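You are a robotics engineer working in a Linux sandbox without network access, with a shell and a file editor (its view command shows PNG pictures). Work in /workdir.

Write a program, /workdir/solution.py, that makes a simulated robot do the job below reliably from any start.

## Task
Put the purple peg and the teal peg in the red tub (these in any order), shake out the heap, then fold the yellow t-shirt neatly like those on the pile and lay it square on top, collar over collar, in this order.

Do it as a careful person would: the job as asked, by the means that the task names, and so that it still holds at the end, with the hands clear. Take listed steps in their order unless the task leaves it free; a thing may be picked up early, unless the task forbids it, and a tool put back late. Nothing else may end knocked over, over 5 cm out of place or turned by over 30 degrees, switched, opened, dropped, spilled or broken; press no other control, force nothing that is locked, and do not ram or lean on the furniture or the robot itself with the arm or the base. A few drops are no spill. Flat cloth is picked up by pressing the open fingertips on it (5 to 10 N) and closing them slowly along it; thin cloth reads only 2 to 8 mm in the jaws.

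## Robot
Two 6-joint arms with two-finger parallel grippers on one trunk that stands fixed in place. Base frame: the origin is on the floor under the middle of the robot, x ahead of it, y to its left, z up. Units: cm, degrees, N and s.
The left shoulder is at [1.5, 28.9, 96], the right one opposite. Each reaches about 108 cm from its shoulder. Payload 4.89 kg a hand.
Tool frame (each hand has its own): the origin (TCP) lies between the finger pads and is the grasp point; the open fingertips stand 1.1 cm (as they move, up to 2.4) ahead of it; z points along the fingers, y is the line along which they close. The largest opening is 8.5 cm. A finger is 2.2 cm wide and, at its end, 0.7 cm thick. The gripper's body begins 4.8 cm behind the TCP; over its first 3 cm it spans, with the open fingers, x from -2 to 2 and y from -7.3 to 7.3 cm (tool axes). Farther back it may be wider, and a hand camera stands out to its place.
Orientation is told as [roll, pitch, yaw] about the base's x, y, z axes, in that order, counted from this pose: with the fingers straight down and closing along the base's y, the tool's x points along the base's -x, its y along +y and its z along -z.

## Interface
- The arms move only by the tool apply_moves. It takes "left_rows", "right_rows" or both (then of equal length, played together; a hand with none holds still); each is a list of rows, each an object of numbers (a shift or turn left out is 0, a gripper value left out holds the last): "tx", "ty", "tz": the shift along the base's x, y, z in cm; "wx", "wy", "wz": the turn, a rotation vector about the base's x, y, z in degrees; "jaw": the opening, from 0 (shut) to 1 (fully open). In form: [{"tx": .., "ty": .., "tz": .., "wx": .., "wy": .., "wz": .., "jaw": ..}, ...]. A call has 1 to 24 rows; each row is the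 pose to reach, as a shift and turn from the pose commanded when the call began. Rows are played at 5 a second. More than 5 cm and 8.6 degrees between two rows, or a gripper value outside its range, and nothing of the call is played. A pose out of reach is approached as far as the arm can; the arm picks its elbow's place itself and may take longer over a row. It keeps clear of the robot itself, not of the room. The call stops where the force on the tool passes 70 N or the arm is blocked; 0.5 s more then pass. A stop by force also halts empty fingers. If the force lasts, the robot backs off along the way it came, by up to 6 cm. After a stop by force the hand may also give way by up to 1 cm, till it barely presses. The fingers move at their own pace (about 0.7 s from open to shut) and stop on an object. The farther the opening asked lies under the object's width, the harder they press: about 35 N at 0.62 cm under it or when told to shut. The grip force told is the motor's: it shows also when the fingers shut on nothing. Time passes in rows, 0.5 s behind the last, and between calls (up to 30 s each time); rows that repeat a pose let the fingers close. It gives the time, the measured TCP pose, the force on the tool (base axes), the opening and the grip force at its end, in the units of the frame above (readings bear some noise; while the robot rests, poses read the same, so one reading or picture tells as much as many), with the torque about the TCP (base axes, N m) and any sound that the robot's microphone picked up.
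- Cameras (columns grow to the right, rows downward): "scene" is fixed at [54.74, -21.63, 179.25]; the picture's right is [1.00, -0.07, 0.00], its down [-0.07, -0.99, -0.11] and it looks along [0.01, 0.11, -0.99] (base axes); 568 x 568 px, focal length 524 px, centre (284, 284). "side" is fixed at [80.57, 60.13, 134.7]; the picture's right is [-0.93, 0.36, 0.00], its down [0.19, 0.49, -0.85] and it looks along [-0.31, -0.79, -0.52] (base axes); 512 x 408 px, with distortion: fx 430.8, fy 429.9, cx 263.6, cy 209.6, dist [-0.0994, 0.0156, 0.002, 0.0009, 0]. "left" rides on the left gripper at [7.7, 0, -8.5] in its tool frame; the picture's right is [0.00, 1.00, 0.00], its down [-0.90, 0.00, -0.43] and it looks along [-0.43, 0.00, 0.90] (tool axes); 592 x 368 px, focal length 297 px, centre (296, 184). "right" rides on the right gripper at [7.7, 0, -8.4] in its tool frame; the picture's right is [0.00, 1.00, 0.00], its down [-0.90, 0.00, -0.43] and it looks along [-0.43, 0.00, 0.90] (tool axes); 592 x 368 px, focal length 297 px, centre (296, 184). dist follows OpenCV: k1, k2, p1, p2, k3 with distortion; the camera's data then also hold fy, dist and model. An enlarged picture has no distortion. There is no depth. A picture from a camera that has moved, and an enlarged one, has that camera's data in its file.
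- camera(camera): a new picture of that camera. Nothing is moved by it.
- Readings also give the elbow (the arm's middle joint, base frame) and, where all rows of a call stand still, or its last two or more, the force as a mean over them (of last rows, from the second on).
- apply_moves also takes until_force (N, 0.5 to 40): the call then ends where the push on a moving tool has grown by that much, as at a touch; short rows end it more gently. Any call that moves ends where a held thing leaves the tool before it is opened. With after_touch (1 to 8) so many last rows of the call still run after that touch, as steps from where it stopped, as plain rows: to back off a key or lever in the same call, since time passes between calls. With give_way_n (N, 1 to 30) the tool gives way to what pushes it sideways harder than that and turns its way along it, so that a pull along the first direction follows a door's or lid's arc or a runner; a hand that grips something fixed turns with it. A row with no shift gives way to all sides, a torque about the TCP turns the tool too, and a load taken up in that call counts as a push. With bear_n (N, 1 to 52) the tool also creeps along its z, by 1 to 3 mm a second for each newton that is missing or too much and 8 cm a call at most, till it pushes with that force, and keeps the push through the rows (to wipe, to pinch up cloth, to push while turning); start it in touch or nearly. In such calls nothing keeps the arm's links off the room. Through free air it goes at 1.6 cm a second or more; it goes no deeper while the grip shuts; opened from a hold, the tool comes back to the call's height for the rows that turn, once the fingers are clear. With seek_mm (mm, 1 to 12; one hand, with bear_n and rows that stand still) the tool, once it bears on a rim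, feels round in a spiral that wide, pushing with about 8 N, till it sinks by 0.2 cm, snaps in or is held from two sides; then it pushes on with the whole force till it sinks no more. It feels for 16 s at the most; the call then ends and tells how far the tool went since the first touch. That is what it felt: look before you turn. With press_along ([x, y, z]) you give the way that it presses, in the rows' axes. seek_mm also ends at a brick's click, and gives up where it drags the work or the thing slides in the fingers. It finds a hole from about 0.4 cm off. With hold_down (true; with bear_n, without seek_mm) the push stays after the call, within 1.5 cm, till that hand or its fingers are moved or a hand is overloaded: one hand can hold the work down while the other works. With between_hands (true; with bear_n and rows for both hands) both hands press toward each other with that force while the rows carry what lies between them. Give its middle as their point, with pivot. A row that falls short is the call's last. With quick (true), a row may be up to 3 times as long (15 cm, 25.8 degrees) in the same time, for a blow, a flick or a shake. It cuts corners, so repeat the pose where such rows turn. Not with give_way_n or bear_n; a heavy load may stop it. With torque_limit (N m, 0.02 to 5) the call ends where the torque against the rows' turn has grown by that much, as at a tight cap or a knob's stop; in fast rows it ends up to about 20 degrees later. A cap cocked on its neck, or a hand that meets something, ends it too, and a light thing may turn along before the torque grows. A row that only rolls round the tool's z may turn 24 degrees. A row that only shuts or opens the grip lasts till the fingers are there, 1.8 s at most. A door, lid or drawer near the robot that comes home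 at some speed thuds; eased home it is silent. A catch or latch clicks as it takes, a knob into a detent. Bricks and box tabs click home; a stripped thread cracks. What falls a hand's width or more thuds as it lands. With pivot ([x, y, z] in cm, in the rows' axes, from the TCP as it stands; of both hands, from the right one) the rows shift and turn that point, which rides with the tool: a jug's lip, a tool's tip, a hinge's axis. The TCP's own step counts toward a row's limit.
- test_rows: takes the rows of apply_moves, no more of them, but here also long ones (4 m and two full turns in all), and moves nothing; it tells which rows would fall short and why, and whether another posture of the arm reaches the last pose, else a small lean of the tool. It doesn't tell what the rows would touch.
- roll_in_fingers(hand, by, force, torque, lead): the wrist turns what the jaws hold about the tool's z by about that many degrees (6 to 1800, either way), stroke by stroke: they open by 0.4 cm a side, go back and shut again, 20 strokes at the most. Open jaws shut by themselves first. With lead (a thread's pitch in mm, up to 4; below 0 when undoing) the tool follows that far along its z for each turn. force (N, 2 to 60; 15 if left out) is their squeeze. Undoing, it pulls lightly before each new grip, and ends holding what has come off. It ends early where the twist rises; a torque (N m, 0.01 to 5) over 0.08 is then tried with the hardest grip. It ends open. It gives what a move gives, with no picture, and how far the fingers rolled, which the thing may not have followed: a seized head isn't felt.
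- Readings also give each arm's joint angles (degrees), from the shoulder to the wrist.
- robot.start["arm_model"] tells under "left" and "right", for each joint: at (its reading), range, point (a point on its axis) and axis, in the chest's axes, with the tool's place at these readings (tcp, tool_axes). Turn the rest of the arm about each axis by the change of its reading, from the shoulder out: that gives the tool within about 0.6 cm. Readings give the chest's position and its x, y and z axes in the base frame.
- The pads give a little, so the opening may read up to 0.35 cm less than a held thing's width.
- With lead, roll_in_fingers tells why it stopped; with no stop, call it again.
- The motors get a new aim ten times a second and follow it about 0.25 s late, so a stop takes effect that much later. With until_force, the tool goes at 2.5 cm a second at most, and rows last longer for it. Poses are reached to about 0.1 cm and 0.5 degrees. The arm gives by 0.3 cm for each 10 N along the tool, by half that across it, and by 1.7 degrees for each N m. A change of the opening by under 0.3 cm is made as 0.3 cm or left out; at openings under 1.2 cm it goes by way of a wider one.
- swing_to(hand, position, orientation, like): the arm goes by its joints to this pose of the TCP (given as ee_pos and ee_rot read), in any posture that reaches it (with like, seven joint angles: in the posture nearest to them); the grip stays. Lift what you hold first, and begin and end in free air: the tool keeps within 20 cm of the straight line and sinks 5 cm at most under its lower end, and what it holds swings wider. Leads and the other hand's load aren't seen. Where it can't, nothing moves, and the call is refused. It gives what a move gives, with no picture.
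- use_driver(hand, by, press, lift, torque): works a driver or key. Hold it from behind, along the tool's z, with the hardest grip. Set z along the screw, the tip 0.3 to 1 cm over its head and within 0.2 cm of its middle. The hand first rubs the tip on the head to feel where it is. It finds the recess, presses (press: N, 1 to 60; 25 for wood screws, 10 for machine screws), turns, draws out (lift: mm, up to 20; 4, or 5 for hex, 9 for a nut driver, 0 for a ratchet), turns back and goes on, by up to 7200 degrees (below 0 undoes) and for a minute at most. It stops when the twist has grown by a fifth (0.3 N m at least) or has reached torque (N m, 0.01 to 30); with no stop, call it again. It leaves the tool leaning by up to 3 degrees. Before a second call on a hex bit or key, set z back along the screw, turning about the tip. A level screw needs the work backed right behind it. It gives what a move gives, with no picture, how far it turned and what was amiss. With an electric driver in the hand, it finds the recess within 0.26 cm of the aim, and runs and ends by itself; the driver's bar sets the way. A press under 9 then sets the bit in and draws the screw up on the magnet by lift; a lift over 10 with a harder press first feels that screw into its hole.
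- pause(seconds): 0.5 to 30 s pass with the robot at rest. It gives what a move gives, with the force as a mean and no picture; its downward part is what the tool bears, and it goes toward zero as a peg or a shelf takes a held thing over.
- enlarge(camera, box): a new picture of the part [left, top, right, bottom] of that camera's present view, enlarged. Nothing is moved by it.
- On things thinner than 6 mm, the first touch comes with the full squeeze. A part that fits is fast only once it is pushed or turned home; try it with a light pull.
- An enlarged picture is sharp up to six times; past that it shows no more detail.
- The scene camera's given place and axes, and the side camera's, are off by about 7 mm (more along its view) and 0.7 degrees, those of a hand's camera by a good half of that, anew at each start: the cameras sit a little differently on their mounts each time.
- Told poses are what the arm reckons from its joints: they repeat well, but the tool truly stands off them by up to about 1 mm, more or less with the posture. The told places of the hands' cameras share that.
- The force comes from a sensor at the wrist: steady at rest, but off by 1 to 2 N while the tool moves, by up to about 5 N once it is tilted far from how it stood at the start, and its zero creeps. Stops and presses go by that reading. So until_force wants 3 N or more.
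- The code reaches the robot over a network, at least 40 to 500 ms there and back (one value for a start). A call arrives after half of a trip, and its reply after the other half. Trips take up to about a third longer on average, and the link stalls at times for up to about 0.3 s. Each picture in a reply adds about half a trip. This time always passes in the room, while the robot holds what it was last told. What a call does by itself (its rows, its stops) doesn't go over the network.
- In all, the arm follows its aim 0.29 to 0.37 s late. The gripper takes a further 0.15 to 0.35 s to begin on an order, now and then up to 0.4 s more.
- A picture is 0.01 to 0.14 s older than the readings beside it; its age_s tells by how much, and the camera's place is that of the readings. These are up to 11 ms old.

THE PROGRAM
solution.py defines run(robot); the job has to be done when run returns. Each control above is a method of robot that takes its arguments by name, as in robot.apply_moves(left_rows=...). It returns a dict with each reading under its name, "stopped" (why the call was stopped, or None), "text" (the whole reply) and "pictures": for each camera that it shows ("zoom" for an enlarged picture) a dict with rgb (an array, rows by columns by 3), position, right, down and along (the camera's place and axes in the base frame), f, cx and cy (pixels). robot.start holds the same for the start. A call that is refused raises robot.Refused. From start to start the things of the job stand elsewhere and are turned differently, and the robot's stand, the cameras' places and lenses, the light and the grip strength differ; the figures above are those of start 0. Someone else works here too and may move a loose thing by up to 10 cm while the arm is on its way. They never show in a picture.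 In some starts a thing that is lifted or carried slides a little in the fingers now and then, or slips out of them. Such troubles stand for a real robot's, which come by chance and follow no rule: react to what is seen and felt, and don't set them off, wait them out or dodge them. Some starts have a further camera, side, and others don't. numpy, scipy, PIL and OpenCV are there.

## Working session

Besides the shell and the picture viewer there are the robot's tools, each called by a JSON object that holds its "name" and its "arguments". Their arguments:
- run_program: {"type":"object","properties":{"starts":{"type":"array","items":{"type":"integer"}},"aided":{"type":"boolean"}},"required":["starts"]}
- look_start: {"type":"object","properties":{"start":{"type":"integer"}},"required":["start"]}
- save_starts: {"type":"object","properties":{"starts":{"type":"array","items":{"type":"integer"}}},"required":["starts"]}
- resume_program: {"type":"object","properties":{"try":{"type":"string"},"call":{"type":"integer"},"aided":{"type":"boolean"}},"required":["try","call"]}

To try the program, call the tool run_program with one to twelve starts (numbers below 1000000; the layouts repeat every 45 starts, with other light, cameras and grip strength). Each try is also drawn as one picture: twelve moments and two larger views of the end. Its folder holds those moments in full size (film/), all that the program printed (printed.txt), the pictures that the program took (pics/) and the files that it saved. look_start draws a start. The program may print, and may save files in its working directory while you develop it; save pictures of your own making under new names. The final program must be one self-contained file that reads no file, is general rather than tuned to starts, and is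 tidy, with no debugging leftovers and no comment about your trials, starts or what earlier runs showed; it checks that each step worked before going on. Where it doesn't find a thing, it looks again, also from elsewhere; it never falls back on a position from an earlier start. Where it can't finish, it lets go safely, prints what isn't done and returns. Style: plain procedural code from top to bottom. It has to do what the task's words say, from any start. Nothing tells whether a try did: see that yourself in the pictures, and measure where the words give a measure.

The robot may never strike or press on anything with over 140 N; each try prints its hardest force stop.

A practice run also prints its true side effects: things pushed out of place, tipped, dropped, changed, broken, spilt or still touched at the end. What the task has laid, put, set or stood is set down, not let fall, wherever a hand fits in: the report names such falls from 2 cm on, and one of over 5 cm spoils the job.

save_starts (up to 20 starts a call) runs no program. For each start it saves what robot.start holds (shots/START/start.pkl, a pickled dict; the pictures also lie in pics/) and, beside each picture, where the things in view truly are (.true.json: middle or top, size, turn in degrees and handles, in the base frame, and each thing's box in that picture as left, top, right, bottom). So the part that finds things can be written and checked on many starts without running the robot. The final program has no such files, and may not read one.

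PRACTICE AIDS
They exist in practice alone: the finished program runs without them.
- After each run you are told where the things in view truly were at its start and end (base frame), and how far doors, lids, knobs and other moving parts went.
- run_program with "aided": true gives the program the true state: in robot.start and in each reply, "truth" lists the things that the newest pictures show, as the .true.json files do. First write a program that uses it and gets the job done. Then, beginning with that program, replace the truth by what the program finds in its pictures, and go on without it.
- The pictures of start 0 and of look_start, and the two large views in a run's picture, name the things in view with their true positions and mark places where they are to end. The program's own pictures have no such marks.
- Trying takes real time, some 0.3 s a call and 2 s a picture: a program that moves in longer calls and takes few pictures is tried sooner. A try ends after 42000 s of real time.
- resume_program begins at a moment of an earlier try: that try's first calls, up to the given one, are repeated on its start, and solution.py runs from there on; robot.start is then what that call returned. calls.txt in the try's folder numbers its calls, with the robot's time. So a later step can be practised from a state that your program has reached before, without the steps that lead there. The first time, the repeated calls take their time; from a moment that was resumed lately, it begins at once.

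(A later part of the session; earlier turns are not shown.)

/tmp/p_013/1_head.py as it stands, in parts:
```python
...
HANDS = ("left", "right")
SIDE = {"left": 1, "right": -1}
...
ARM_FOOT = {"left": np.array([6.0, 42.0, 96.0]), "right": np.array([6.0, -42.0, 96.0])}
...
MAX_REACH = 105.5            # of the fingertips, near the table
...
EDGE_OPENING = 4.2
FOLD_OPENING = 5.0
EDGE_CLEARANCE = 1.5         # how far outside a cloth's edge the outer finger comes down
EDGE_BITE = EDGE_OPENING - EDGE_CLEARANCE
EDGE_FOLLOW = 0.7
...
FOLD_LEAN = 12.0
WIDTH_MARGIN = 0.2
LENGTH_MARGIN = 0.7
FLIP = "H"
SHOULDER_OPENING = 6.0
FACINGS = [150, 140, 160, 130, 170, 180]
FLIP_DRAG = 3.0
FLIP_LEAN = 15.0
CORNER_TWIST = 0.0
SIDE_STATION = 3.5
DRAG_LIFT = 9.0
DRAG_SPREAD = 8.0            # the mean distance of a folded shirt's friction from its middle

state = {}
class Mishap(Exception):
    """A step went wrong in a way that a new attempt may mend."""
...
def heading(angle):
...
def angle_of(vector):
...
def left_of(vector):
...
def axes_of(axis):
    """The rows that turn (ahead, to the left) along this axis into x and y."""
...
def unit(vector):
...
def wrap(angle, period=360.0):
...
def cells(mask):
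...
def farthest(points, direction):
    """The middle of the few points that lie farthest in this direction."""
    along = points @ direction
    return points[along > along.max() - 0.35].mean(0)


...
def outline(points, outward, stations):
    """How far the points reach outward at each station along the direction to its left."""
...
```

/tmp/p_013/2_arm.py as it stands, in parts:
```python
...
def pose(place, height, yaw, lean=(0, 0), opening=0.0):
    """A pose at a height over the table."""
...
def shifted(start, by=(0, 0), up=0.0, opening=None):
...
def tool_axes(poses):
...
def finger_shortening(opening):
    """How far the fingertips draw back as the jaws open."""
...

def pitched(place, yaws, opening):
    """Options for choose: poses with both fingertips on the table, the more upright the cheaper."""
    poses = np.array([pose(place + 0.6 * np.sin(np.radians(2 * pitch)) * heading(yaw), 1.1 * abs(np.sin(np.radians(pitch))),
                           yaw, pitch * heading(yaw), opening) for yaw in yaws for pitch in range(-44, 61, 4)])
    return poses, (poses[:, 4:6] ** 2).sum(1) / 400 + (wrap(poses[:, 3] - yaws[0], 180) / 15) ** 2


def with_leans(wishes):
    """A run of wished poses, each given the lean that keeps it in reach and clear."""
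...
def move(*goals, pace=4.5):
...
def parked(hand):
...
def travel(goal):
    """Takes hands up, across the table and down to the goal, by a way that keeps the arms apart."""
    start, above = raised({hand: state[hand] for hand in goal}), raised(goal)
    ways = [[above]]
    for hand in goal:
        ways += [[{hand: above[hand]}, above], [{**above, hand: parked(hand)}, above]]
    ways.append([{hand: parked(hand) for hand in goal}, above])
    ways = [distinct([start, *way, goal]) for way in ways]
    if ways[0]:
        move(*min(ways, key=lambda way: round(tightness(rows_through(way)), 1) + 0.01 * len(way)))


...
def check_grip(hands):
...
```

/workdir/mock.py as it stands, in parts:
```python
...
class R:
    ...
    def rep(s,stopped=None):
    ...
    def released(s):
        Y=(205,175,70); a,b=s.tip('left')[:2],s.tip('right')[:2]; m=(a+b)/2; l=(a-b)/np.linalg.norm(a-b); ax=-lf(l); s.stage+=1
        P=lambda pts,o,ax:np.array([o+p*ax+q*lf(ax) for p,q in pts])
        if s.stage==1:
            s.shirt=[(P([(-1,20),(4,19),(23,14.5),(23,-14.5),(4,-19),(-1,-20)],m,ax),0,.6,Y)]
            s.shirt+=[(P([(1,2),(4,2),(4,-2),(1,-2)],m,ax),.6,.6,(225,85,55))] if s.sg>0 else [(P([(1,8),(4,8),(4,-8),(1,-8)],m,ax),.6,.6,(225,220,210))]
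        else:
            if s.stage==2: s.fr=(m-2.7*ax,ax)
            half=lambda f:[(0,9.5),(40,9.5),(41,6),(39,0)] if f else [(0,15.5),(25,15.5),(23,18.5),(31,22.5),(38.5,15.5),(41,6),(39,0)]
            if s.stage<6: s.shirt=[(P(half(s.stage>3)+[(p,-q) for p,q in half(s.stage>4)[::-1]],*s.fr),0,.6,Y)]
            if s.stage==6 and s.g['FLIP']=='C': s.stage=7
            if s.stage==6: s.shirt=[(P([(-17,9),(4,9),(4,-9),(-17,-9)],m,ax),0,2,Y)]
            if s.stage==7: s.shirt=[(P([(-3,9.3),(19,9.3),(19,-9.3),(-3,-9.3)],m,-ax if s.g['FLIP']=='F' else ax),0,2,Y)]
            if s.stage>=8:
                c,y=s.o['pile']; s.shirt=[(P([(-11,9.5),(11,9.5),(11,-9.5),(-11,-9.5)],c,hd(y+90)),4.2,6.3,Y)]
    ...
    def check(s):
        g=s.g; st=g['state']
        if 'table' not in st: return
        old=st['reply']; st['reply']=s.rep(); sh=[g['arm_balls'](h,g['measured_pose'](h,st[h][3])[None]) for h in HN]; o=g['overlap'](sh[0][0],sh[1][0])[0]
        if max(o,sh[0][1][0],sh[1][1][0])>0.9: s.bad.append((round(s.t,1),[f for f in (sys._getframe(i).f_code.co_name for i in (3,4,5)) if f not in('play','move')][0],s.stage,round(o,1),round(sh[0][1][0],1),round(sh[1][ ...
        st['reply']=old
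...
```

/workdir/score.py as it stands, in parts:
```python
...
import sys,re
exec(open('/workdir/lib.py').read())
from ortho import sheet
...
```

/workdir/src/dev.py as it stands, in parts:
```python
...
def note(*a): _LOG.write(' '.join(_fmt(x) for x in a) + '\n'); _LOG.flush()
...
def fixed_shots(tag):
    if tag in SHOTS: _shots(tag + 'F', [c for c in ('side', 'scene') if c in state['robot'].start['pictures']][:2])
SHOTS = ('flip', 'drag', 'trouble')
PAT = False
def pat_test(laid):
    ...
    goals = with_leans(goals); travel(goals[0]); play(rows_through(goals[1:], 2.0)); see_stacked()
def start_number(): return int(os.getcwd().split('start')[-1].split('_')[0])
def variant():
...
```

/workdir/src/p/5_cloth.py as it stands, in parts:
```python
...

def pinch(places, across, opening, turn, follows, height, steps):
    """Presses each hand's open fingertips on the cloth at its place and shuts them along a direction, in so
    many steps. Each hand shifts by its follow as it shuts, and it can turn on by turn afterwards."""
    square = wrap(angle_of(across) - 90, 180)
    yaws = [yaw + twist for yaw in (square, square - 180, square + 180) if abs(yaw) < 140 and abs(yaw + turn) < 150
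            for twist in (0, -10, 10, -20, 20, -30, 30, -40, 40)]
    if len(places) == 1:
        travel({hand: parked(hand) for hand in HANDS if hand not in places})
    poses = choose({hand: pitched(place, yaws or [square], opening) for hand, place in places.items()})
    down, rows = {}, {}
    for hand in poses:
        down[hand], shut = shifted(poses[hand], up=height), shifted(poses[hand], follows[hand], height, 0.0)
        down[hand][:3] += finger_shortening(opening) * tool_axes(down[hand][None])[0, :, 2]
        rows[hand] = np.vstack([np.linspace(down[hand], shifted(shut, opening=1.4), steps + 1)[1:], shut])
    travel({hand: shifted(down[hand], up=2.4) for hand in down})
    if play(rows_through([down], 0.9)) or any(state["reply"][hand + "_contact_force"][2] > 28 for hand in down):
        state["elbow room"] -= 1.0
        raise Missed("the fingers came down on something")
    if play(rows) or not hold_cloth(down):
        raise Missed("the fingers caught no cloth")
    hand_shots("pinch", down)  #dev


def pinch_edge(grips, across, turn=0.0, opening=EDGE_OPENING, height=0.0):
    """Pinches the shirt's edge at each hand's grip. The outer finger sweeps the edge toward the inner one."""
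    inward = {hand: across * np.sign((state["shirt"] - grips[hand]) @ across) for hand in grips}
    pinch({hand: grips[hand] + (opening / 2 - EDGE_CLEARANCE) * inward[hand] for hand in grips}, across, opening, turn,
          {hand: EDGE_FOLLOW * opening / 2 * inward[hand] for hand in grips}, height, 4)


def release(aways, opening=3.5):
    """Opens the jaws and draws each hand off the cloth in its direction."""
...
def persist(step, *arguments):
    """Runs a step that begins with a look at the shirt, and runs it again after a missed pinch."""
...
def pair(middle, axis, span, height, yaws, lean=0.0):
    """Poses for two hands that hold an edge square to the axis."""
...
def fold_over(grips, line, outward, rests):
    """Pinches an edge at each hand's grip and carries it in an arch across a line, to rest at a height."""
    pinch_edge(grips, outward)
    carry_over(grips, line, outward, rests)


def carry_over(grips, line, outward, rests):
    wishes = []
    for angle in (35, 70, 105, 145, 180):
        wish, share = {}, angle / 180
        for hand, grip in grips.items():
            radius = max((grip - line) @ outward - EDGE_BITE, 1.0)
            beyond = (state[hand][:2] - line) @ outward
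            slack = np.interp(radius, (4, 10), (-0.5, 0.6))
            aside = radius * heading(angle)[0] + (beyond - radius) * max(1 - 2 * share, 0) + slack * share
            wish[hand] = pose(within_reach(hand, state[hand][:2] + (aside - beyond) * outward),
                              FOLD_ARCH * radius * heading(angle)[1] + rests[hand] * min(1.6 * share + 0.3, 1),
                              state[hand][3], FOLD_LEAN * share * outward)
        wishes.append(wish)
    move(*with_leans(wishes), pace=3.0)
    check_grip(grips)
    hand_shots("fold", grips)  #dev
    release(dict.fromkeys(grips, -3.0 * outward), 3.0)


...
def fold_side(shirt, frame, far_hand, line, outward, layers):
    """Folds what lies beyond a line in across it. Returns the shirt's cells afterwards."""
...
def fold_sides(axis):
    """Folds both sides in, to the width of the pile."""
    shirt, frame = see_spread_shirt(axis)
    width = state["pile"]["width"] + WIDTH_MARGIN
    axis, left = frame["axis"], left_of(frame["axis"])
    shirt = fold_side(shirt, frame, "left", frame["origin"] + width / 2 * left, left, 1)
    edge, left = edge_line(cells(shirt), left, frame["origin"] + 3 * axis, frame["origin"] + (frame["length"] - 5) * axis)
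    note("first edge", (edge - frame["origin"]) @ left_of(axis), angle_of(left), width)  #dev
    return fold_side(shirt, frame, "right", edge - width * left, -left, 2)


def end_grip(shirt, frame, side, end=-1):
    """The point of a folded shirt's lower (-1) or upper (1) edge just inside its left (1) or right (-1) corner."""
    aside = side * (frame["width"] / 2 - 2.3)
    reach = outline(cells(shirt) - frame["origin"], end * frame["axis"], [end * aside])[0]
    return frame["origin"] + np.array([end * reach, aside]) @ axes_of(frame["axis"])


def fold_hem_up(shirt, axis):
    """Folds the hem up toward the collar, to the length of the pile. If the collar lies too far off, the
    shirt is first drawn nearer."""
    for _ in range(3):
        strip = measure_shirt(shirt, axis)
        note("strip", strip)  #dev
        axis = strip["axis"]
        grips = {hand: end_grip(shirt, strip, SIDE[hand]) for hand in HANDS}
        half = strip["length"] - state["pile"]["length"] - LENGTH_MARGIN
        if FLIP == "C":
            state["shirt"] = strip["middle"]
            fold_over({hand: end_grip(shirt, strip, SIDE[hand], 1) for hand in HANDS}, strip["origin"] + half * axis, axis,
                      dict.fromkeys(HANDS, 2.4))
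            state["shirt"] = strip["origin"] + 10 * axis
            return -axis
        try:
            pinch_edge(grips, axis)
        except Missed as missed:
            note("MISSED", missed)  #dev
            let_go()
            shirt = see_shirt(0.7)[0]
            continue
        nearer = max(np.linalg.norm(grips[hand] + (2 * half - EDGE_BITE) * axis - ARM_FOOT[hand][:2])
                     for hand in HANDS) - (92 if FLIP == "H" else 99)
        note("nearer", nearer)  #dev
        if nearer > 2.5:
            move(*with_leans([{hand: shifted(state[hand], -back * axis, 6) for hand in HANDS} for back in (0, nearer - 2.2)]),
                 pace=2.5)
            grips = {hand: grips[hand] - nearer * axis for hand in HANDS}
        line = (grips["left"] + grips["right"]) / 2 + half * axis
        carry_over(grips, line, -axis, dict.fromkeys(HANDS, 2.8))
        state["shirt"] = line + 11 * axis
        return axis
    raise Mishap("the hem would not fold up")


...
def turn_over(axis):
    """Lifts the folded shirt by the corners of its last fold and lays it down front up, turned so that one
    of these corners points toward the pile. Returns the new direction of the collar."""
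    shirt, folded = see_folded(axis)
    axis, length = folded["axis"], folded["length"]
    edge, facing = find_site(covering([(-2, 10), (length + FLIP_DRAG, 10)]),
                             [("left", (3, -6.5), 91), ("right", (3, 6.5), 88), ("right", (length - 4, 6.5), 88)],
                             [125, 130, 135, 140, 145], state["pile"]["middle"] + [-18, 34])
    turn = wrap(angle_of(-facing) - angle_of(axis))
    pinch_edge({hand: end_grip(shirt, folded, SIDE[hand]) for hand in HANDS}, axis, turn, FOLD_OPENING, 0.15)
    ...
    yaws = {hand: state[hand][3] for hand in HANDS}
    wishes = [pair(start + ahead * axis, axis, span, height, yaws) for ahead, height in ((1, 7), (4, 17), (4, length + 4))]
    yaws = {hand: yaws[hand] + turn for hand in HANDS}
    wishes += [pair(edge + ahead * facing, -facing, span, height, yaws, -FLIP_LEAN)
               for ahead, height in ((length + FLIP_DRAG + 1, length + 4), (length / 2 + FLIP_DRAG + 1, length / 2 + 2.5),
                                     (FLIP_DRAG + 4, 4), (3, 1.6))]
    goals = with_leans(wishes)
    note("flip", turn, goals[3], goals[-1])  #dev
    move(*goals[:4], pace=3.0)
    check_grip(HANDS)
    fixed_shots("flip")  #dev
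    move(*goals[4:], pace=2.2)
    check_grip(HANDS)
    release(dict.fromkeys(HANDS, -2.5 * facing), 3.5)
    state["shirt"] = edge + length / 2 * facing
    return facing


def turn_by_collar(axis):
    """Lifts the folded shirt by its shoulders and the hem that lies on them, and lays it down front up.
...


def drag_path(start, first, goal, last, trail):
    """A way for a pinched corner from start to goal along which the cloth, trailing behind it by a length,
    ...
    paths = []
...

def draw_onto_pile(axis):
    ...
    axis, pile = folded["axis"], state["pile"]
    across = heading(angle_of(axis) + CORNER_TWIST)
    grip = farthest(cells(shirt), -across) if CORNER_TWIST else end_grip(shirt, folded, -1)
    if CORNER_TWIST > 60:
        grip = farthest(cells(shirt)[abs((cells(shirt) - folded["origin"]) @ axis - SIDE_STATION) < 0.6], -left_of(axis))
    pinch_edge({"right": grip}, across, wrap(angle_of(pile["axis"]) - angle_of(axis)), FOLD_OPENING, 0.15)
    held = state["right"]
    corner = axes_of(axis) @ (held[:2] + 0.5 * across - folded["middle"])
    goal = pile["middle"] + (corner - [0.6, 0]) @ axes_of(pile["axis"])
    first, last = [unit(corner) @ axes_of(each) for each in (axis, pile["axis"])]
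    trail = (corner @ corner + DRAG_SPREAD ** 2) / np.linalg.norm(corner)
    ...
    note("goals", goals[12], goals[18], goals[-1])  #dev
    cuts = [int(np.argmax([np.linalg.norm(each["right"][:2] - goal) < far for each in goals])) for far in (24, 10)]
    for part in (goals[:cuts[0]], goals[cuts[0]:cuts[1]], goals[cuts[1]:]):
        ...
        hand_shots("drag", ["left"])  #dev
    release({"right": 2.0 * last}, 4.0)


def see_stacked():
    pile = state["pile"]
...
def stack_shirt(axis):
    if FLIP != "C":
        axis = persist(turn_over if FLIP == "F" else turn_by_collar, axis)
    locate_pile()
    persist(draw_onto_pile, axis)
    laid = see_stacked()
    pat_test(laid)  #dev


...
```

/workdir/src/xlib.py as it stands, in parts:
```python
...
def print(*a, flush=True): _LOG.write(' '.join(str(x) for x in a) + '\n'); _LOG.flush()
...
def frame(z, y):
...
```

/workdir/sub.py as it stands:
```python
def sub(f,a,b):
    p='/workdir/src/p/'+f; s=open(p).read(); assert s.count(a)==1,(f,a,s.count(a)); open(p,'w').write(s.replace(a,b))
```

```bash
cd /workdir; cat > /tmp/e.py <<'E'
import sys,re; sys.path.insert(0,'/workdir')
from sub import sub
s=open('/workdir/src/p/5_cloth.py').read()
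a=s.index('def turn_by_collar'); b=s.index('def drag_path'); s=s[:a]+s[b:]
a=s.index('        if FLIP == "C":'); b=s.index('        try:\n            pinch_edge(grips, axis)'); s=s[:a]+s[b:]
open('/workdir/src/p/5_cloth.py','w').write(s)
sub('1_head.py','''WIDTH_MARGIN = 0.2
LENGTH_MARGIN = 0.7
FLIP = "H"
SHOULDER_OPENING = 6.0
FACINGS = [150, 140, 160, 130, 170, 180]
FLIP_DRAG = 3.0
FLIP_LEAN = 15.0
CORNER_TWIST = 0.0
SIDE_STATION = 3.5
DRAG_LIFT = 9.0
''','''WIDTH_MARGIN = -0.3
TAPER = 1.4
COLLAR_SHIFT = 1.5
LENGTH_MARGIN = 0.7
HEM_OPENING = 4.2
FLIP_DRAG = 3.0
FLIP_LEAN = 15.0
CORNER_OPENING = 5.0
CORNER_FOLLOW = 0.7
CORNER_TILT = 0.0
DRAG_LIFT = 6.0
''')
sub('2_arm.py','''def pitched(place, yaws, opening):
    """Options for choose: poses with both fingertips on the table, the more upright the cheaper."""
    poses = np.array([pose(place + 0.6 * np.sin(np.radians(2 * pitch)) * heading(yaw), 1.1 * abs(np.sin(np.radians(pitch))),
                           yaw, pitch * heading(yaw), opening) for yaw in yaws for pitch in range(-44, 61, 4)])
    return poses, (poses[:, 4:6] ** 2).sum(1) / 400 + (wrap(poses[:, 3] - yaws[0], 180) / 15) ** 2
''','''def pitched(place, yaws, opening, tilt=(0, 0)):
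    """Options for choose: poses with both fingertips on the table, the more upright the cheaper."""
    poses = np.array([pose(place + 0.6 * np.sin(np.radians(2 * pitch)) * heading(yaw), 1.1 * abs(np.sin(np.radians(pitch))),
                           yaw, pitch * heading(yaw) + tilt, opening) for yaw in yaws for pitch in range(-44, 61, 4)])
    return poses, (poses[:, 4:6] ** 2).sum(1) / 400 + (wrap(poses[:, 3] - yaws[0], 180) / 15) ** 2
''')
sub('5_cloth.py','def pinch(places, across, opening, turn, follows, height, steps):','def pinch(places, across, opening, turn, follows, height, steps, tilt=0.0):')
sub('5_cloth.py','pitched(place, yaws or [square], opening) for hand','pitched(place, yaws or [square], opening, tilt * across) for hand')
sub('5_cloth.py','''        down[hand][:3] += finger_shortening(opening) * tool_axes(down[hand][None])[0, :, 2]
''','''        down[hand][:3] += finger_shortening(opening) * tool_axes(down[hand][None])[0, :, 2]
        down[hand][2] += (opening / 2 + 0.5) * np.sin(np.radians(tilt))
        shut[2] += 0.7 * np.sin(np.radians(tilt))
''')
sub('5_cloth.py','def pinch_edge(grips, across, turn=0.0, opening=EDGE_OPENING, height=0.0):','def pinch_edge(grips, across, turn=0.0, opening=EDGE_OPENING, height=0.0, follow=EDGE_FOLLOW, tilt=0.0):')
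sub('5_cloth.py','{hand: EDGE_FOLLOW * opening / 2 * inward[hand] for hand in grips}, height, 4)','{hand: follow * opening / 2 * inward[hand] for hand in grips}, height, 4, tilt)')
sub('5_cloth.py','''    pinch_edge(grips, outward)
    carry_over(grips, line, outward, rests)


def carry_over(grips, line, outward, rests):''','''    pinch_edge(grips, outward)
    carry_over(grips, line, outward, rests)


def carry_over(grips, line, outward, rests, bite=EDGE_BITE):''')
sub('5_cloth.py','radius = max((grip - line) @ outward - EDGE_BITE, 1.0)','radius = max((grip - line) @ outward - bite, 1.0)')
sub('5_cloth.py','''    shirt = fold_side(shirt, frame, "left", frame["origin"] + width / 2 * left, left, 1)
''','''    line = frame["origin"] + (width / 2 - TAPER) * left
    shirt = fold_side(shirt, frame, "left", line, unit(left - (TAPER + COLLAR_SHIFT) / frame["length"] * axis), 1)
''')
sub('5_cloth.py','''    return fold_side(shirt, frame, "right", edge - width * left, -left, 2)
''','''    return fold_side(shirt, frame, "right", edge - (width - TAPER) * left, -unit(left + 2 * TAPER / frame["length"] * axis), 2)
''')
sub('5_cloth.py','''def end_grip(shirt, frame, side, end=-1):
    """The point of a folded shirt's lower (-1) or upper (1) edge just inside its left (1) or right (-1) corner."""
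    aside = side * (frame["width"] / 2 - 2.3)
    reach = outline(cells(shirt) - frame["origin"], end * frame["axis"], [end * aside])[0]
    return frame["origin"] + np.array([end * reach, aside]) @ axes_of(frame["axis"])
''','''def end_grip(shirt, frame, side, inset=2.1):
    """The point of a folded shirt's lower edge just inside its left (1) or right (-1) corner."""
    points = cells(shirt) - frame["origin"]
    corner = np.median(outline(points, side * left_of(frame["axis"]), -side * np.arange(3, 8)))
    aside = side * (corner - inset)
    reach = outline(points, -frame["axis"], [-aside])[0]
    return frame["origin"] + np.array([-reach, aside]) @ axes_of(frame["axis"])
''')
sub('5_cloth.py','            pinch_edge(grips, axis)\n','            pinch_edge(grips, axis, 0.0, HEM_OPENING)\n')
sub('5_cloth.py','''        nearer = max(np.linalg.norm(grips[hand] + (2 * half - EDGE_BITE) * axis - ARM_FOOT[hand][:2])
                     for hand in HANDS) - (92 if FLIP == "H" else 99)''','''        bite = HEM_OPENING - EDGE_CLEARANCE
        nearer = max(np.linalg.norm(grips[hand] + (2 * half - bite) * axis - ARM_FOOT[hand][:2]) for hand in HANDS) - 99''')
sub('5_cloth.py','carry_over(grips, line, -axis, dict.fromkeys(HANDS, 2.8))','carry_over(grips, line, -axis, dict.fromkeys(HANDS, 2.8), bite)')
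sub('5_cloth.py','''    across = heading(angle_of(axis) + CORNER_TWIST)
    grip = farthest(cells(shirt), -across) if CORNER_TWIST else end_grip(shirt, folded, -1)
    if CORNER_TWIST > 60:
        grip = farthest(cells(shirt)[abs((cells(shirt) - folded["origin"]) @ axis - SIDE_STATION) < 0.6], -left_of(axis))
    pinch_edge({"right": grip}, across, wrap(angle_of(pile["axis"]) - angle_of(axis)), FOLD_OPENING, 0.15)
    held = state["right"]
    corner = axes_of(axis) @ (held[:2] + 0.5 * across - folded["middle"])
    goal = pile["middle"] + (corner - [0.6, 0]) @ axes_of(pile["axis"])
''','''    for inset in np.arange(2.3, 5.5, 0.5):
        grip = end_grip(shirt, folded, -1, inset)
        corner = axes_of(axis) @ (grip - folded["middle"]) + [CORNER_OPENING - EDGE_CLEARANCE - 0.3, 0]
        goal = pile["middle"] + (corner - [0.3, 0]) @ axes_of(pile["axis"])
        if np.linalg.norm(goal - ARM_FOOT["right"][:2]) < MAX_REACH:
            break
    note("inset", inset)  #dev
    pinch_edge({"right": grip}, axis, wrap(angle_of(pile["axis"]) - angle_of(axis)), CORNER_OPENING, 0.15, CORNER_FOLLOW, CORNER_TILT)
    held = state["right"]
''')
s=open('/workdir/src/p/5_cloth.py').read()
a=s.index('    cuts = [int('); b=s.index('    release({"right": 2.0 * last}')
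s=s[:a]+'    move(*goals, pace=3.0)\n    check_grip(["right"])\n'+s[b:]
s=s.replace('''    if FLIP != "C":
        axis = persist(turn_over if FLIP == "F" else turn_by_collar, axis)
''','''    axis = persist(turn_over, axis)
''').replace('    pat_test(laid)  #dev\n','').replace('    laid = see_stacked()','    see_stacked()')
open('/workdir/src/p/5_cloth.py','w').write(s)
s=open('/workdir/src/dev.py').read()
a=s.index('PAT = False'); b=s.index('def start_number'); s=s[:a]+s[b:]
s=s.replace("SHOTS = ('flip', 'drag', 'trouble')","SHOTS = ('trouble',)")
open('/workdir/src/dev.py','w').write(s)
E
python3 /tmp/e.py; sed -i "s/            if s.stage==6 and s.g\['FLIP'\]=='C': s.stage=7//; s/-ax if s.g\['FLIP'\]=='F' else ax/-ax/" mock.py; sed -i 's/m=with_print(\*find_shirt(ps,pile\[.height.\]+0.8,0.7))/m=find_folded(ps,pile["height"]+1.0)/' score.py; cat mockall.sh; sed -n 80,140p mock.py
```

```text
cd /workdir; (python3 mock.py 0 1 2 3 4 5 6 7 8 9 > /tmp/a.txt 2>&1 & python3 mock.py 10 11 12 13 14 15 16 17 18 19 > /tmp/b.txt 2>&1; wait); cat /tmp/a.txt /tmp/b.txt | cut -c1-330
            t,Rr=s.p[camera]; p.update(position=t+Rr@[7.7,0,-8.5],right=Rr@[0,1,0],down=Rr@[-.903,0,-.43],along=Rr@[-.43,0,.903])
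            im=np.full((368,592,3),(120,117,110),'u1')
            def draw(poly,z0,z1,col):
                poly=np.vstack([np.linspace(a,b,40) for a,b in zip(poly,np.roll(poly,-1,0))]); out=[]
                for z in np.linspace(z0,z1,max(1,int((z1-z0)*2))):
                    d=np.c_[poly,np.full(len(poly),74+z)]-p['position']; w=d@p['along']; ok=w>2
                    if ok.sum()>2: cv2.fillPoly(im,[np.rint(np.c_[p['cx']+p['f']*(d@p['right'])/w,p['cy']+p['f']*(d@p['down'])/w][ok]*8).astype('i4')],col,cv2.LINE_AA,3)
            c=s.H+[-49,7]; u=hd(-45);v=hd(45)
            draw(np.array([c,c+u*160,c+u*160+v*72,c+v*72]),0,0,(200,170,125))
            draw(rect(*s.o['basket'],28,19),0,8.5,(225,222,210)); draw(rect(*s.o['tub'],15,9),0,3,(175,65,50))
            draw(rect(*s.o['pile'],18.9,22.9),0,2.1,(50,85,55)); draw(rect(*s.o['pile'],18.9,22.9),2.1,4.2,(85,130,190))
            c,y=s.o['pile']; draw(np.array([c+a*hd(y+90)+b*hd(y) for a,b in [(9,5),(6,0),(9,-5),(6.8,0)]]),4.2,4.2,(60,95,150))
            for k,col in (('purple',(140,85,185)),('teal',(55,165,150))):
                if k not in s.held.values(): draw(rect(*s.o[k],8.4,1.8),0,1.6,col)
            if 'cloth' not in s.held.values():
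                for l in s.shirt: draw(*l)
            p['rgb']=im
        r=s.rep(); r['pictures']={camera:p}; s.t+=.3; return r
    def pause(s,seconds): s.t+=seconds; return s.rep()
if __name__=='__main__':
  for no in map(int,sys.argv[1:]):
    d=f'/tmp/mk/x_start{no}'; os.makedirs(d,exist_ok=True); os.chdir(d); os.system('rm -f *'); g={}; exec(compile(src,'solution.py','exec'),g)
    g.update(eval(os.environ.get('V','{}'))); r=R(no%45,g); r.bad=[]; t0=time.process_time(); g['run'](r)
    bad={}
    for b in [b for b in r.bad if 'peg' not in b[1]]: k=b[1:3]; bad[k]=np.maximum(bad.get(k,0),b[3:]).round(1)
    print('start',no,'sim',round(r.t),'cpu',round(time.process_time()-t0,1),'stage',r.stage,{k:v.tolist() for k,v in bad.items()})
```

```bash
cd /workdir; cat > src/v14.py <<'E'
_CV = {'std': {}, 'small': dict(CORNER_OPENING=3.9, CORNER_FOLLOW=1.0), 'push': dict(CORNER_FOLLOW=1.35), 'tilt': dict(CORNER_TILT=22., CORNER_FOLLOW=0.9)}
VARIANTS = {180 + n: dict(WIDTH_MARGIN=w, TAPER=t, FLIP_DRAG=f, HEM_OPENING=h, **_CV[c]) for n, w, t, c, f, h in [
    (0, -0.3, 0.8, 'tilt', 3., 4.2), (3, -1.1, 1.4, 'std', 7., 4.2), (4, -0.3, 2.0, 'small', 3., 5.2), (9, -1.1, 0.8, 'std', 7., 5.2),
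    (10, -0.3, 1.4, 'std', 3., 4.2), (5, -1.1, 2.0, 'tilt', 7., 5.2), (8, -0.3, 0.8, 'small', 7., 4.2), (12, -1.1, 1.4, 'push', 3., 5.2),
    (13, -0.3, 2.0, 'push', 7., 4.2), (15, -1.1, 0.8, 'small', 3., 4.2), (18, -0.3, 1.4, 'tilt', 7., 5.2), (19, -1.1, 2.0, 'std', 3., 4.2)]}
E
sed -i 's/corner - \[0.3, 0\]/corner - [0.6, 0]/' src/p/5_cloth.py; ./build.sh dev src/v14.py; (python3 mock.py 180 183 184 189 190 185 > /tmp/a.txt 2>&1 & python3 mock.py 188 192 193 195 198 199 > /tmp/b.txt 2>&1; wait); cat /tmp/a.txt /tmp/b.txt | cut -c1-300; grep -h "inset\|path miss\|TIGHT" /tmp/mk/x_start{180,183,190,185,198}/log.txt | cut -c1-200
```

```text
1309 solution.py
start 180 sim 231 cpu 4.2 stage 8 {}
Traceback (most recent call last):
  File "/workdir/mock.py", line 102, in <module>
    g.update(eval(os.environ.get('V','{}'))); r=R(no%45,g); r.bad=[]; t0=time.process_time(); g['run'](r)
                                                                                              ~~~~~~~~^^^
  File "solution.py", line 1238, in run
    axis = fold_hem_up(fold_sides(axis), axis)
                       ~~~~~~~~~~^^^^^^
  File "solution.py", line 1071, in fold_sides
    return fold_side(shirt, frame, "right", edge - (width - TAPER) * left, -unit(left + 2 * TAPER / frame["length"] * axis), 2)
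  File "solution.py", line 1046, in fold_side
    grips = side_grips(shirt, frame, far_hand, outward)
  File "solution.py", line 1037, in side_grips
    edge = np.array([farthest(points[abs(ahead - station) < 0.6], outward) for station in np.arange(2.4, 6)])
                     ~~~~~~~~^^^^^^^^^^^^^^^^^^^^^^^^^^^^^^^^^^^^^^^^^^^^^
  File "solution.py", line 129, in farthest
    return points[along > along.max() - 0.35].mean(0)
                          ~~~~~~~~~^^
ValueError: zero-size array to reduction operation maximum which has no identity
start 188 sim 236 cpu 4.3 stage 8 {('turn_over', 6): [1.8, 0.0, 0.0]}
Traceback (most recent call last):
  File "/workdir/mock.py", line 102, in <module>
    g.update(eval(os.environ.get('V','{}'))); r=R(no%45,g); r.bad=[]; t0=time.process_time(); g['run'](r)
                                                                                              ~~~~~~~~^^^
  File "solution.py", line 1238, in run
    axis = fold_hem_up(fold_sides(axis), axis)
                       ~~~~~~~~~~^^^^^^
  File "solution.py", line 1071, in fold_sides
    return fold_side(shirt, frame, "right", edge - (width - TAPER) * left, -unit(left + 2 * TAPER / frame["length"] * axis), 2)
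  File "solution.py", line 1046, in fold_side
    grips = side_grips(shirt, frame, far_hand, outward)
  File "solution.py", line 1037, in side_grips
    edge = np.array([farthest(points[abs(ahead - station) < 0.6], outward) for station in np.arange(2.4, 6)])
                     ~~~~~~~~^^^^^^^^^^^^^^^^^^^^^^^^^^^^^^^^^^^^^^^^^^^^^
  File "solution.py", line 129, in farthest
    return points[along > along.max() - 0.35].mean(0)
                          ~~~~~~~~~^^
ValueError: zero-size array to reduction operation maximum which has no identity
inset 2.3
path miss 0.6324 slant 27.08 10.88 reach 98.23grep: /tmp/mk/x_start190/log.txt: No such file or directory
grep: /tmp/mk/x_start185/log.txt: No such file or directory
grep: /tmp/mk/x_start198/log.txt: No such file or directory
```

```bash
cd /workdir; sed -i 's/\[(0,9.5),(40,9.5),(41,6),(39,0)\]/[(0,6.6),(40,8.6),(41,6),(39,0)]/; s/\[(-17,9),(4,9),(4,-9),(-17,-9)\]/[(-17,7.6),(4,8.8),(4,-8.8),(-17,-7.6)]/; s/\[(-3,9.3),(19,9.3),(19,-9.3),(-3,-9.3)\]/[(-3,8.3),(19,9.3),(19,-9.3),(-3,-8.3)]/' mock.py; python3 - <<'E'
import sys; sys.path.insert(0,'/workdir')
from sub import sub
sub('1_head.py','''    along = points @ direction
    return points[along > along.max() - 0.35].mean(0)''','''    if not len(points):
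        raise Mishap("the shirt does not lie as expected")
    along = points @ direction
    return points[along > along.max() - 0.35].mean(0)''')
E
./build.sh dev src/v14.py; (python3 mock.py 180 183 184 189 190 185 > /tmp/a.txt 2>&1 & python3 mock.py 188 192 193 195 198 199 > /tmp/b.txt 2>&1; wait); cat /tmp/a.txt /tmp/b.txt | cut -c1-300; grep -h "inset\|path miss\|TIGHT" /tmp/mk/x_start{180,183,190,185,198}/log.txt | cut -c1-200
```

```text
1311 solution.py
start 180 sim 233 cpu 4.3 stage 8 {}
start 183 sim 235 cpu 4.3 stage 8 {('pinch', 1): [0.0, 1.2, 0.0]}
start 184 sim 239 cpu 4.5 stage 8 {}
start 189 sim 238 cpu 5.0 stage 8 {}
start 190 sim 237 cpu 4.6 stage 8 {}
start 185 sim 232 cpu 4.3 stage 8 {('pinch', 3): [0.0, 1.7, 0.0], ('turn_over', 6): [1.8, 0.0, 0.0]}
start 188 sim 236 cpu 4.4 stage 8 {}
start 192 sim 237 cpu 4.3 stage 8 {}
start 193 sim 236 cpu 4.4 stage 8 {}
start 195 sim 239 cpu 4.5 stage 8 {('feel', 0): [0.0, 0.0, 2.6], ('pinch', 2): [0.0, 1.7, 0.0], ('pinch', 3): [0.0, 1.1, 0.0], ('travel', 5): [1.5, 0.0, 0.0]}
start 198 sim 237 cpu 4.6 stage 8 {}
start 199 sim 235 cpu 4.4 stage 8 {}
inset 2.3
path miss 0.6373 slant 28.21 9.264 reach 98.87
inset 2.3
path miss 8.263 slant 49.51 39.37 reach 105.5
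inset 2.3
path miss 4.644 slant 30.74 28.57 reach 105.5
inset 2.3
path miss 1.942 slant 51.64 37.98 reach 105.5
inset 2.3
path miss 1.26 slant 41.59 24.17 reach 101.7
```

```bash
cd /workdir; python3 - <<'E'
import sys; sys.path.insert(0,'/workdir')
from sub import sub
sub('5_cloth.py','''    wishes = [pair(start + ahead * axis, axis, span, height, yaws) for ahead, height in ((1, 7), (4, 17), (4, length + 4))]
    yaws = {hand: yaws[hand] + turn for hand in HANDS}
    wishes += [pair(edge + ahead * facing, -facing, span, height, yaws, -FLIP_LEAN)
               for ahead, height in ((length + FLIP_DRAG + 1, length + 4), (length / 2 + FLIP_DRAG + 1, length / 2 + 2.5),
                                     (FLIP_DRAG + 4, 4), (3, 1.6))]
    goals = with_leans(wishes)
    note("flip", turn, goals[3], goals[-1])  #dev
    move(*goals[:4], pace=3.0)
    check_grip(HANDS)
    fixed_shots("flip")  #dev
    move(*goals[4:], pace=2.2)
''','''    wishes = [pair(start + ahead * axis, axis, span, height, yaws) for ahead, height in ((1, 7), (4, 17), (4, length + 4))]
    across = edge + (length + FLIP_DRAG + 1) * facing - start - 4 * axis
    wishes += [pair(start + 4 * axis + share * across, heading(angle_of(axis) + share * turn), span, length + 4,
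                    {hand: yaws[hand] + share * turn for hand in HANDS}, -share * FLIP_LEAN) for share in (0.33, 0.67, 1)]
    wishes += [pair(edge + ahead * facing, -facing, span, height, {hand: yaws[hand] + turn for hand in HANDS}, -FLIP_LEAN)
               for ahead, height in ((length / 2 + FLIP_DRAG + 1, length / 2 + 2.5), (FLIP_DRAG + 4, 4), (3, 1.6))]
    goals = with_leans(wishes)
    note("flip", turn, goals[5], goals[-1])  #dev
    move(*goals[:6], pace=3.0)
    check_grip(HANDS)
    fixed_shots("flip")  #dev
    move(*goals[6:], pace=2.2)
''')
E
./build.sh dev src/v14.py; (python3 mock.py 180 183 184 189 190 185 > /tmp/a.txt 2>&1 & python3 mock.py 188 192 193 195 198 199 > /tmp/b.txt 2>&1; wait); cat /tmp/a.txt /tmp/b.txt | cut -c1-300; grep -h "TIGHT\|feel\|touch" /tmp/mk/x_start195/log.txt | cut -c1-250;  grep -h "^flip\|^site" /tmp/mk/x_start{185,195,188}/log.txt | cut -c1-250
```

```text
1312 solution.py
start 180 sim 233 cpu 4.3 stage 8 {}
start 183 sim 235 cpu 4.4 stage 8 {('pinch', 1): [0.0, 1.2, 0.0]}
start 184 sim 239 cpu 4.4 stage 8 {}
start 189 sim 238 cpu 4.3 stage 8 {}
start 190 sim 238 cpu 4.5 stage 8 {}
start 185 sim 232 cpu 4.4 stage 8 {('pinch', 3): [0.0, 1.7, 0.0]}
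start 188 sim 237 cpu 4.5 stage 8 {}
start 192 sim 237 cpu 4.4 stage 8 {}
start 193 sim 236 cpu 4.4 stage 8 {}
start 195 sim 240 cpu 4.7 stage 8 {('feel', 0): [0.0, 0.0, 2.6], ('pinch', 2): [0.0, 1.7, 0.0], ('pinch', 3): [0.0, 1.1, 0.0], ('travel', 5): [1.5, 0.0, 0.0]}
start 198 sim 237 cpu 4.6 stage 8 {}
start 199 sim 235 cpu 4.8 stage 8 {}
  . travel<feel n15  clk 6.4 real 0 | [ 52.   36.  112.6   0.   -0.    0. ] F[0 0 0] w8.50 | [69.8  1.5 78.6  0.   0.   0. ] F[0 0 0] w0.00  
  . feel<survey n5 {until_force:4} clk 7.7 real 0 | [ 52.   36.  112.6   0.   -0.    0. ] F[0 0 0] w8.50 | [69.8  1.5 74.   0.   0.   0. ] F[0 0 0] w0.00 touch 
  . feel<survey n2  clk 8.8 real 0 | [ 52.   36.  112.6   0.   -0.    0. ] F[0 0 0] w8.50 | [69.8  1.5 78.6  0.   0.   0. ] F[0 0 0] w0.00  
table by touch 74 [69.8  1.5]
  . travel<feel n8  clk 62 real 2 | [ 52.  36. 112.   0.  -0.   0.] F[0 0 0] w8.50 | [ 94.5 -51.1  85.   90.    0.    0. ] F[0 0 0] w0.00  
  . feel<study_pile n5 {until_force:4} clk 63.5 real 2 | [ 52.  36. 112.   0.  -0.   0.] F[0 0 0] w8.50 | [ 94.5 -51.1  78.2  90.    0.    0. ] F[0 0 0] w0.00 touch 
  . feel<study_pile n2  clk 64.6 real 2 | [ 52.  36. 112.   0.  -0.   0.] F[0 0 0] w8.50 | [ 94.5 -51.1  85.   90.    0.    0. ] F[0 0 0] w0.00  
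site 1.576 [ 75. -25.] 82
site 1.425 [ 64. -10.] 4
site 3.513 [ 79. -28.] 130
flip -54.89 {left:[ 64.6  -1.4  99.7  40.  -14.6  -3.5   0. ] right:[55.3 -9.1 99.7 40.  -4.6 11.5  0. ]} {left:[ 81.7 -21.8  75.6  40.   10.4 -18.5   0. ] right:[ 72.4 -29.6  75.6  40.   -9.6  11.5   0. ]}
site 0.4418 [ 72. -23.] 90
site 1.893 [ 64. -16.] 8
site 0.1039 [ 77. -17.] 125
flip -63.15 {left:[  67.2    7.7   99.8 -145.    -8.6    7.3    0. ] right:[57.1  0.6 99.8 35.  -8.6  7.3  0. ]} {left:[  80.3  -11.    75.6 -145.     6.4    7.3    0. ] right:[ 70.2 -18.1  75.6  35.   -8.6  12.3   0. ]}
site 0.3185 [ 72. -22.] 90
site 0.2552 [55. -9.] 0
site 0.6926 [ 77. -21.] 125
flip -54.83 {left:[ 65.1   6.7  99.5  35.  -18.6   2.3   0. ] right:[55.1 -0.3 99.5 35.  -3.6 12.3  0. ]} {left:[ 80.3 -15.   75.6  35.    1.4  -7.7   0. ] right:[ 70.3 -22.   75.6  35.   -3.6  17.3   0. ]}
```

```bash
cd /workdir; python3 - <<'E'
import sys; sys.path.insert(0,'/workdir')
from sub import sub
sub('5_cloth.py','''    yaws = [yaw + twist for yaw in (square, square - 180, square + 180) if abs(yaw) < 140 and abs(yaw + turn) < 150
            for twist in (0, -10, 10, -20, 20, -30, 30, -40, 40)]
''','''    yaws = {hand: [yaw + twist for yaw in (square, square - 180, square + 180)
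                   if abs(yaw) < 140 and abs(yaw + turn + 20 * SIDE[hand]) < 148
                   for twist in (0, -10, 10, -20, 20, -30, 30, -40, 40)] for hand in places}
''')
sub('5_cloth.py','pitched(place, yaws or [square], opening','pitched(place, yaws[hand] or [square], opening')
E
./build.sh dev src/v14.py; (python3 mock.py 180 183 184 189 190 185 0 1 2 6 > /tmp/a.txt 2>&1 & python3 mock.py 188 192 193 195 198 199 7 11 14 16 17 > /tmp/b.txt 2>&1; wait); cat /tmp/a.txt /tmp/b.txt | cut -c1-300;  grep -h "^flip" /tmp/mk/x_start{185,195,188}/log.txt | cut -c1-250
```

```text
1313 solution.py
start 180 sim 233 cpu 4.3 stage 8 {}
start 183 sim 235 cpu 4.4 stage 8 {('pinch', 1): [0.0, 1.2, 0.0]}
start 184 sim 239 cpu 5.2 stage 8 {}
start 189 sim 238 cpu 5.6 stage 8 {}
start 190 sim 238 cpu 5.4 stage 8 {}
start 185 sim 231 cpu 5.3 stage 8 {('pinch', 3): [0.0, 1.7, 0.0]}
start 0 sim 232 cpu 4.9 stage 8 {}
start 1 sim 235 cpu 5.6 stage 8 {}
start 2 sim 234 cpu 6.1 stage 8 {}
start 6 sim 230 cpu 5.2 stage 8 {('pinch', 2): [0.0, 1.1, 0.0]}
start 188 sim 237 cpu 4.4 stage 8 {}
start 192 sim 237 cpu 4.3 stage 8 {}
start 193 sim 236 cpu 4.7 stage 8 {}
start 195 sim 240 cpu 5.3 stage 8 {('feel', 0): [0.0, 0.0, 2.6], ('pinch', 2): [0.0, 1.7, 0.0], ('pinch', 3): [0.0, 1.1, 0.0], ('travel', 5): [1.5, 0.0, 0.0]}
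start 198 sim 237 cpu 5.2 stage 8 {}
start 199 sim 235 cpu 5.5 stage 8 {}
start 7 sim 229 cpu 5.3 stage 8 {('travel', 5): [2.0, 0.0, 0.0]}
start 11 sim 233 cpu 5.6 stage 8 {}
start 14 sim 229 cpu 5.7 stage 8 {}
start 16 sim 238 cpu 6.2 stage 8 {}
start 17 sim 232 cpu 5.7 stage 8 {}
flip -54.89 {left:[  64.7   -1.2   99.7 -140.    -9.6   11.5    0. ] right:[55.1 -9.3 99.7 40.  -9.6 11.5  0. ]} {left:[  81.9  -21.6   75.6 -140.    15.4  -13.5    0. ] right:[ 72.2 -29.8  75.6  40.   -9.6  11.5   0. ]}
flip -63.15 {left:[  67.3    7.8   99.8 -145.    -8.6    7.3    0. ] right:[57.   0.6 99.8 35.  -8.6  7.3  0. ]} {left:[  80.4  -10.9   75.6 -145.     6.4    7.3    0. ] right:[ 70.1 -18.1  75.6  35.   -8.6  12.3   0. ]}
flip -54.83 {left:[ 65.1   6.7  99.5  35.  -18.6   2.3   0. ] right:[55.1 -0.3 99.5 35.  -3.6 12.3  0. ]} {left:[ 80.3 -15.   75.6  35.    1.4  -7.7   0. ] right:[ 70.3 -22.   75.6  35.   -3.6  17.3   0. ]}
```

```bash
cd /workdir; grep -n -A6 "^strip" /tmp/mk/x_start7/log.txt | cut -c1-250; grep -n -A6 "^strip" /tmp/mk/x_start195/log.txt | cut -c1-250;  grep -A3 "^strip" runs/013_start141/log.txt | cut -c1-250
```

```text
101:strip {origin:[ 58.9 -12. ] axis:<16.1> width:14.34 length:40.2 middle:[78.2 -6.4] sides:[8.512 8.626] area:610.2}
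102-  . travel<pinch n12  clk 163.4 real 4 | [ 58.3  -7.6  76.4 -73.9   3.3 -11.5] F[0 0 0] w4.20 | [ 60.8 -16.4  76.2 106.1   0.    0. ] F[0 0 0] w4.20  
103-  . pinch<pinch_edge n3  clk 164.7 real 4 | [ 58.3  -7.6  74.  -73.9   3.3 -11.5] F[0 0 0] w4.20 | [ 60.8 -16.4  73.8 106.1   0.    0. ] F[0 0 0] w4.20  
104-  . pinch<pinch_edge n5  clk 166.4 real 4 | [ 59.7  -7.1  74.2 -73.9   3.3 -11.5] F[0 0 0] w0.40 | [ 62.3 -16.   74.  106.1   0.    0. ] F[0 0 0] w0.40  
105-nearer -9.405
106-  . carry_over<fold_hem_up n15  clk 170.1 real 4 | [ 84.9   0.2  76.8 -73.9  -6.5  -8.3] F[0 0 0] w0.40 | [ 87.5  -8.7  76.8 106.1  -6.5   1.7] F[0 0 0] w0.40  
107-  . release<carry_over n1  clk 171 real 4 | [ 84.9   0.2  76.8 -73.9  -6.5  -8.3] F[0 0 0] w3.00 | [ 87.5  -8.7  76.8 106.1  -6.5   1.7] F[0 0 0] w3.00  
105:strip {origin:[ 63.9 -16. ] axis:<8.1> width:14.3 length:40.16 middle:[ 83.8 -13.2] sides:[8.514 8.633] area:610.4}
106-  . travel<pinch n12  clk 172.8 real 4 | [ 63.9 -11.3  76.2 -81.9   0.   -0. ] F[0 0 0] w4.20 | [ 65.2 -20.6  76.2  98.1  -0.    0. ] F[0 0 0] w4.20  
107-  . pinch<pinch_edge n3  clk 174.1 real 4 | [ 63.9 -11.3  73.8 -81.9   0.   -0. ] F[0 0 0] w4.20 | [ 65.2 -20.6  73.8  98.1  -0.    0. ] F[0 0 0] w4.20  
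108-  . pinch<pinch_edge n5  clk 175.8 real 4 | [ 65.3 -11.1  74.  -81.9   0.   -0. ] F[0 0 0] w0.40 | [ 66.6 -20.4  74.   98.1  -0.    0. ] F[0 0 0] w0.40  
109-nearer 0.1646
110-  . carry_over<fold_hem_up n15  clk 179.5 real 4 | [ 91.4  -7.4  76.8 -81.9  13.1 -11.7] F[0 0 0] w0.40 | [ 92.8 -16.7  76.8  98.1  -1.9   3.3] F[0 0 0] w0.40  
111-  . release<carry_over n1  clk 180.4 real 4 | [ 91.4  -7.4  76.8 -81.9  13.1 -11.7] F[0 0 0] w3.00 | [ 92.8 -16.7  76.8  98.1  -1.9   3.3] F[0 0 0] w3.00  
strip {origin:[62.6 -5.9] axis:<-0.6> width:17.1 length:41.98 middle:[83.5 -6.2] sides:[8.824 8.7] area:714.3}
  . travel<pinch n11  clk 186.3 real 4809 | [ 62.9   0.3  76.2 -90.8  -0.   -0.2] F[ 0.2 -0.8  0.8] w4.23 | [ 63.1 -12.3  76.2  89.5  -0.2  -0.3] F[0.  0.5 0.3] w4.20  
  . pinch<pinch_edge n3  clk 187.6 real 4861 | [ 62.9   0.3  74.2 -90.8   0.3  -0.2] F[ 0.1 -0.2  6.4] w4.28 | [ 63.2 -12.2  74.2  89.4   0.4  -0.2] F[0.4 0.4 8.3] w4.31  
  . pinch<pinch_edge n5  clk 190 real 5047 | [ 64.3   0.2  74.4 -90.7   0.2  -0.1] F[-1.4  0.2  9.6] w0.39 | [ 64.6 -12.2  74.5  89.4   0.1  -0.3] F[ 0.   0.6 10.9] w0.39  
```

```bash
cd /workdir; cat > /tmp/t.py <<'E'
import sys; sys.argv=['x']; exec(open('/workdir/mock.py').read().split("if __name__")[0])
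for no in (7,195):
    d=f'/tmp/mk/x_start{no}'; os.chdir(d); g={}; exec(compile(src,'solution.py','exec'),g); r=R(no%45,g); r.bad=[]
    oc=r.check
    def ck():
        n=len(r.bad); oc()
        if len(r.bad)>n and r.bad[-1][1]=='travel' and r.bad[-1][3]>0.9:
            st=g['state']; old=st['reply']; st['reply']=r.rep(); P=[g['measured_pose'](h,st[h][3]) for h in HN]; B=[g['arm_balls'](h,p[None])[0][0] for h,p in zip(HN,P)]; st['reply']=old
            G=np.linalg.norm(B[0][:,None]-B[1],axis=-1)-g['BALLS'][:,7,None]-g['BALLS'][:,7]; print(r.bad[-1],*P,np.unravel_index(G.argmin(),G.shape))
    r.check=ck; g['run'](r)
E
python3 /tmp/t.py
```

```text
(no output)
```

```bash
cd /workdir; sed -i "s/ and r.bad\[-1\]\[1\]=='travel'//" /tmp/t.py; python3 /tmp/t.py
```

```text
(153.9, 'apply_moves', 5, np.float64(2.0), np.float64(0.0), np.float64(0.0)) [ 61.5 -10.2  90.8  13.8   2.9 -10.7   3. ] [86.1 -3.1 91.6 16.3 12.7 -5.7  8.5] (np.int64(14), np.int64(10))
(154.1, 'apply_moves', 5, np.float64(1.6), np.float64(0.0), np.float64(0.0)) [60.7 -6.3 92.5 12.7  2.6 -9.8  3. ] [84.4 -4.6 94.1 17.7 12.2 -4.8  8.5] (np.int64(14), np.int64(10))
(162.9, 'apply_moves', 5, np.float64(1.5), np.float64(0.0), np.float64(0.0)) [ 66.  -15.1  90.6  -1.2   6.3 -11.    3. ] [ 91.7 -10.3  91.4  10.4  16.1  -6.    8.5] (np.int64(15), np.int64(10))
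```

```bash
cd /workdir; python3 - <<'E'
import sys; sys.path.insert(0,'/workdir')
from sub import sub
sub('2_arm.py','''        ways += [[{hand: above[hand]}, above], [{**above, hand: parked(hand)}, above]]
''','''        aside = shifted(start[hand], (0, 12 * SIDE[hand]))
        ways += [[{hand: above[hand]}, above], [{hand: aside}, above], [{**above, hand: parked(hand)}, above]]
''')
E
./build.sh dev src/v14.py; (python3 mock.py 180 183 184 189 190 185 0 1 2 6 > /tmp/a.txt 2>&1 & python3 mock.py 188 192 193 195 198 199 7 11 14 16 17 > /tmp/b.txt 2>&1; wait); cat /tmp/a.txt /tmp/b.txt | cut -c1-300
```

```text
1314 solution.py
start 180 sim 230 cpu 5.3 stage 8 {}
start 183 sim 233 cpu 4.8 stage 8 {('pinch', 1): [0.0, 1.2, 0.0]}
start 184 sim 239 cpu 5.6 stage 8 {}
start 189 sim 235 cpu 5.9 stage 8 {}
start 190 sim 235 cpu 5.9 stage 8 {}
start 185 sim 230 cpu 5.3 stage 8 {('pinch', 3): [0.0, 1.7, 0.0]}
start 0 sim 230 cpu 5.8 stage 8 {}
start 1 sim 233 cpu 6.1 stage 8 {}
start 2 sim 234 cpu 5.4 stage 8 {}
start 6 sim 230 cpu 5.8 stage 8 {('pinch', 2): [0.0, 1.1, 0.0]}
start 188 sim 237 cpu 5.7 stage 8 {}
start 192 sim 233 cpu 5.1 stage 8 {}
start 193 sim 234 cpu 6.1 stage 8 {}
start 195 sim 236 cpu 6.2 stage 8 {('feel', 0): [0.0, 0.0, 2.6], ('pinch', 2): [0.0, 1.7, 0.0], ('pinch', 3): [0.0, 1.1, 0.0], ('travel', 5): [1.0, 0.0, 0.0]}
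start 198 sim 237 cpu 5.6 stage 8 {}
start 199 sim 235 cpu 5.4 stage 8 {}
start 7 sim 227 cpu 5.9 stage 8 {('travel', 5): [1.1, 0.0, 0.0]}
start 11 sim 233 cpu 5.8 stage 8 {}
start 14 sim 229 cpu 5.7 stage 8 {}
start 16 sim 238 cpu 6.0 stage 8 {}
start 17 sim 232 cpu 6.2 stage 8 {}
```

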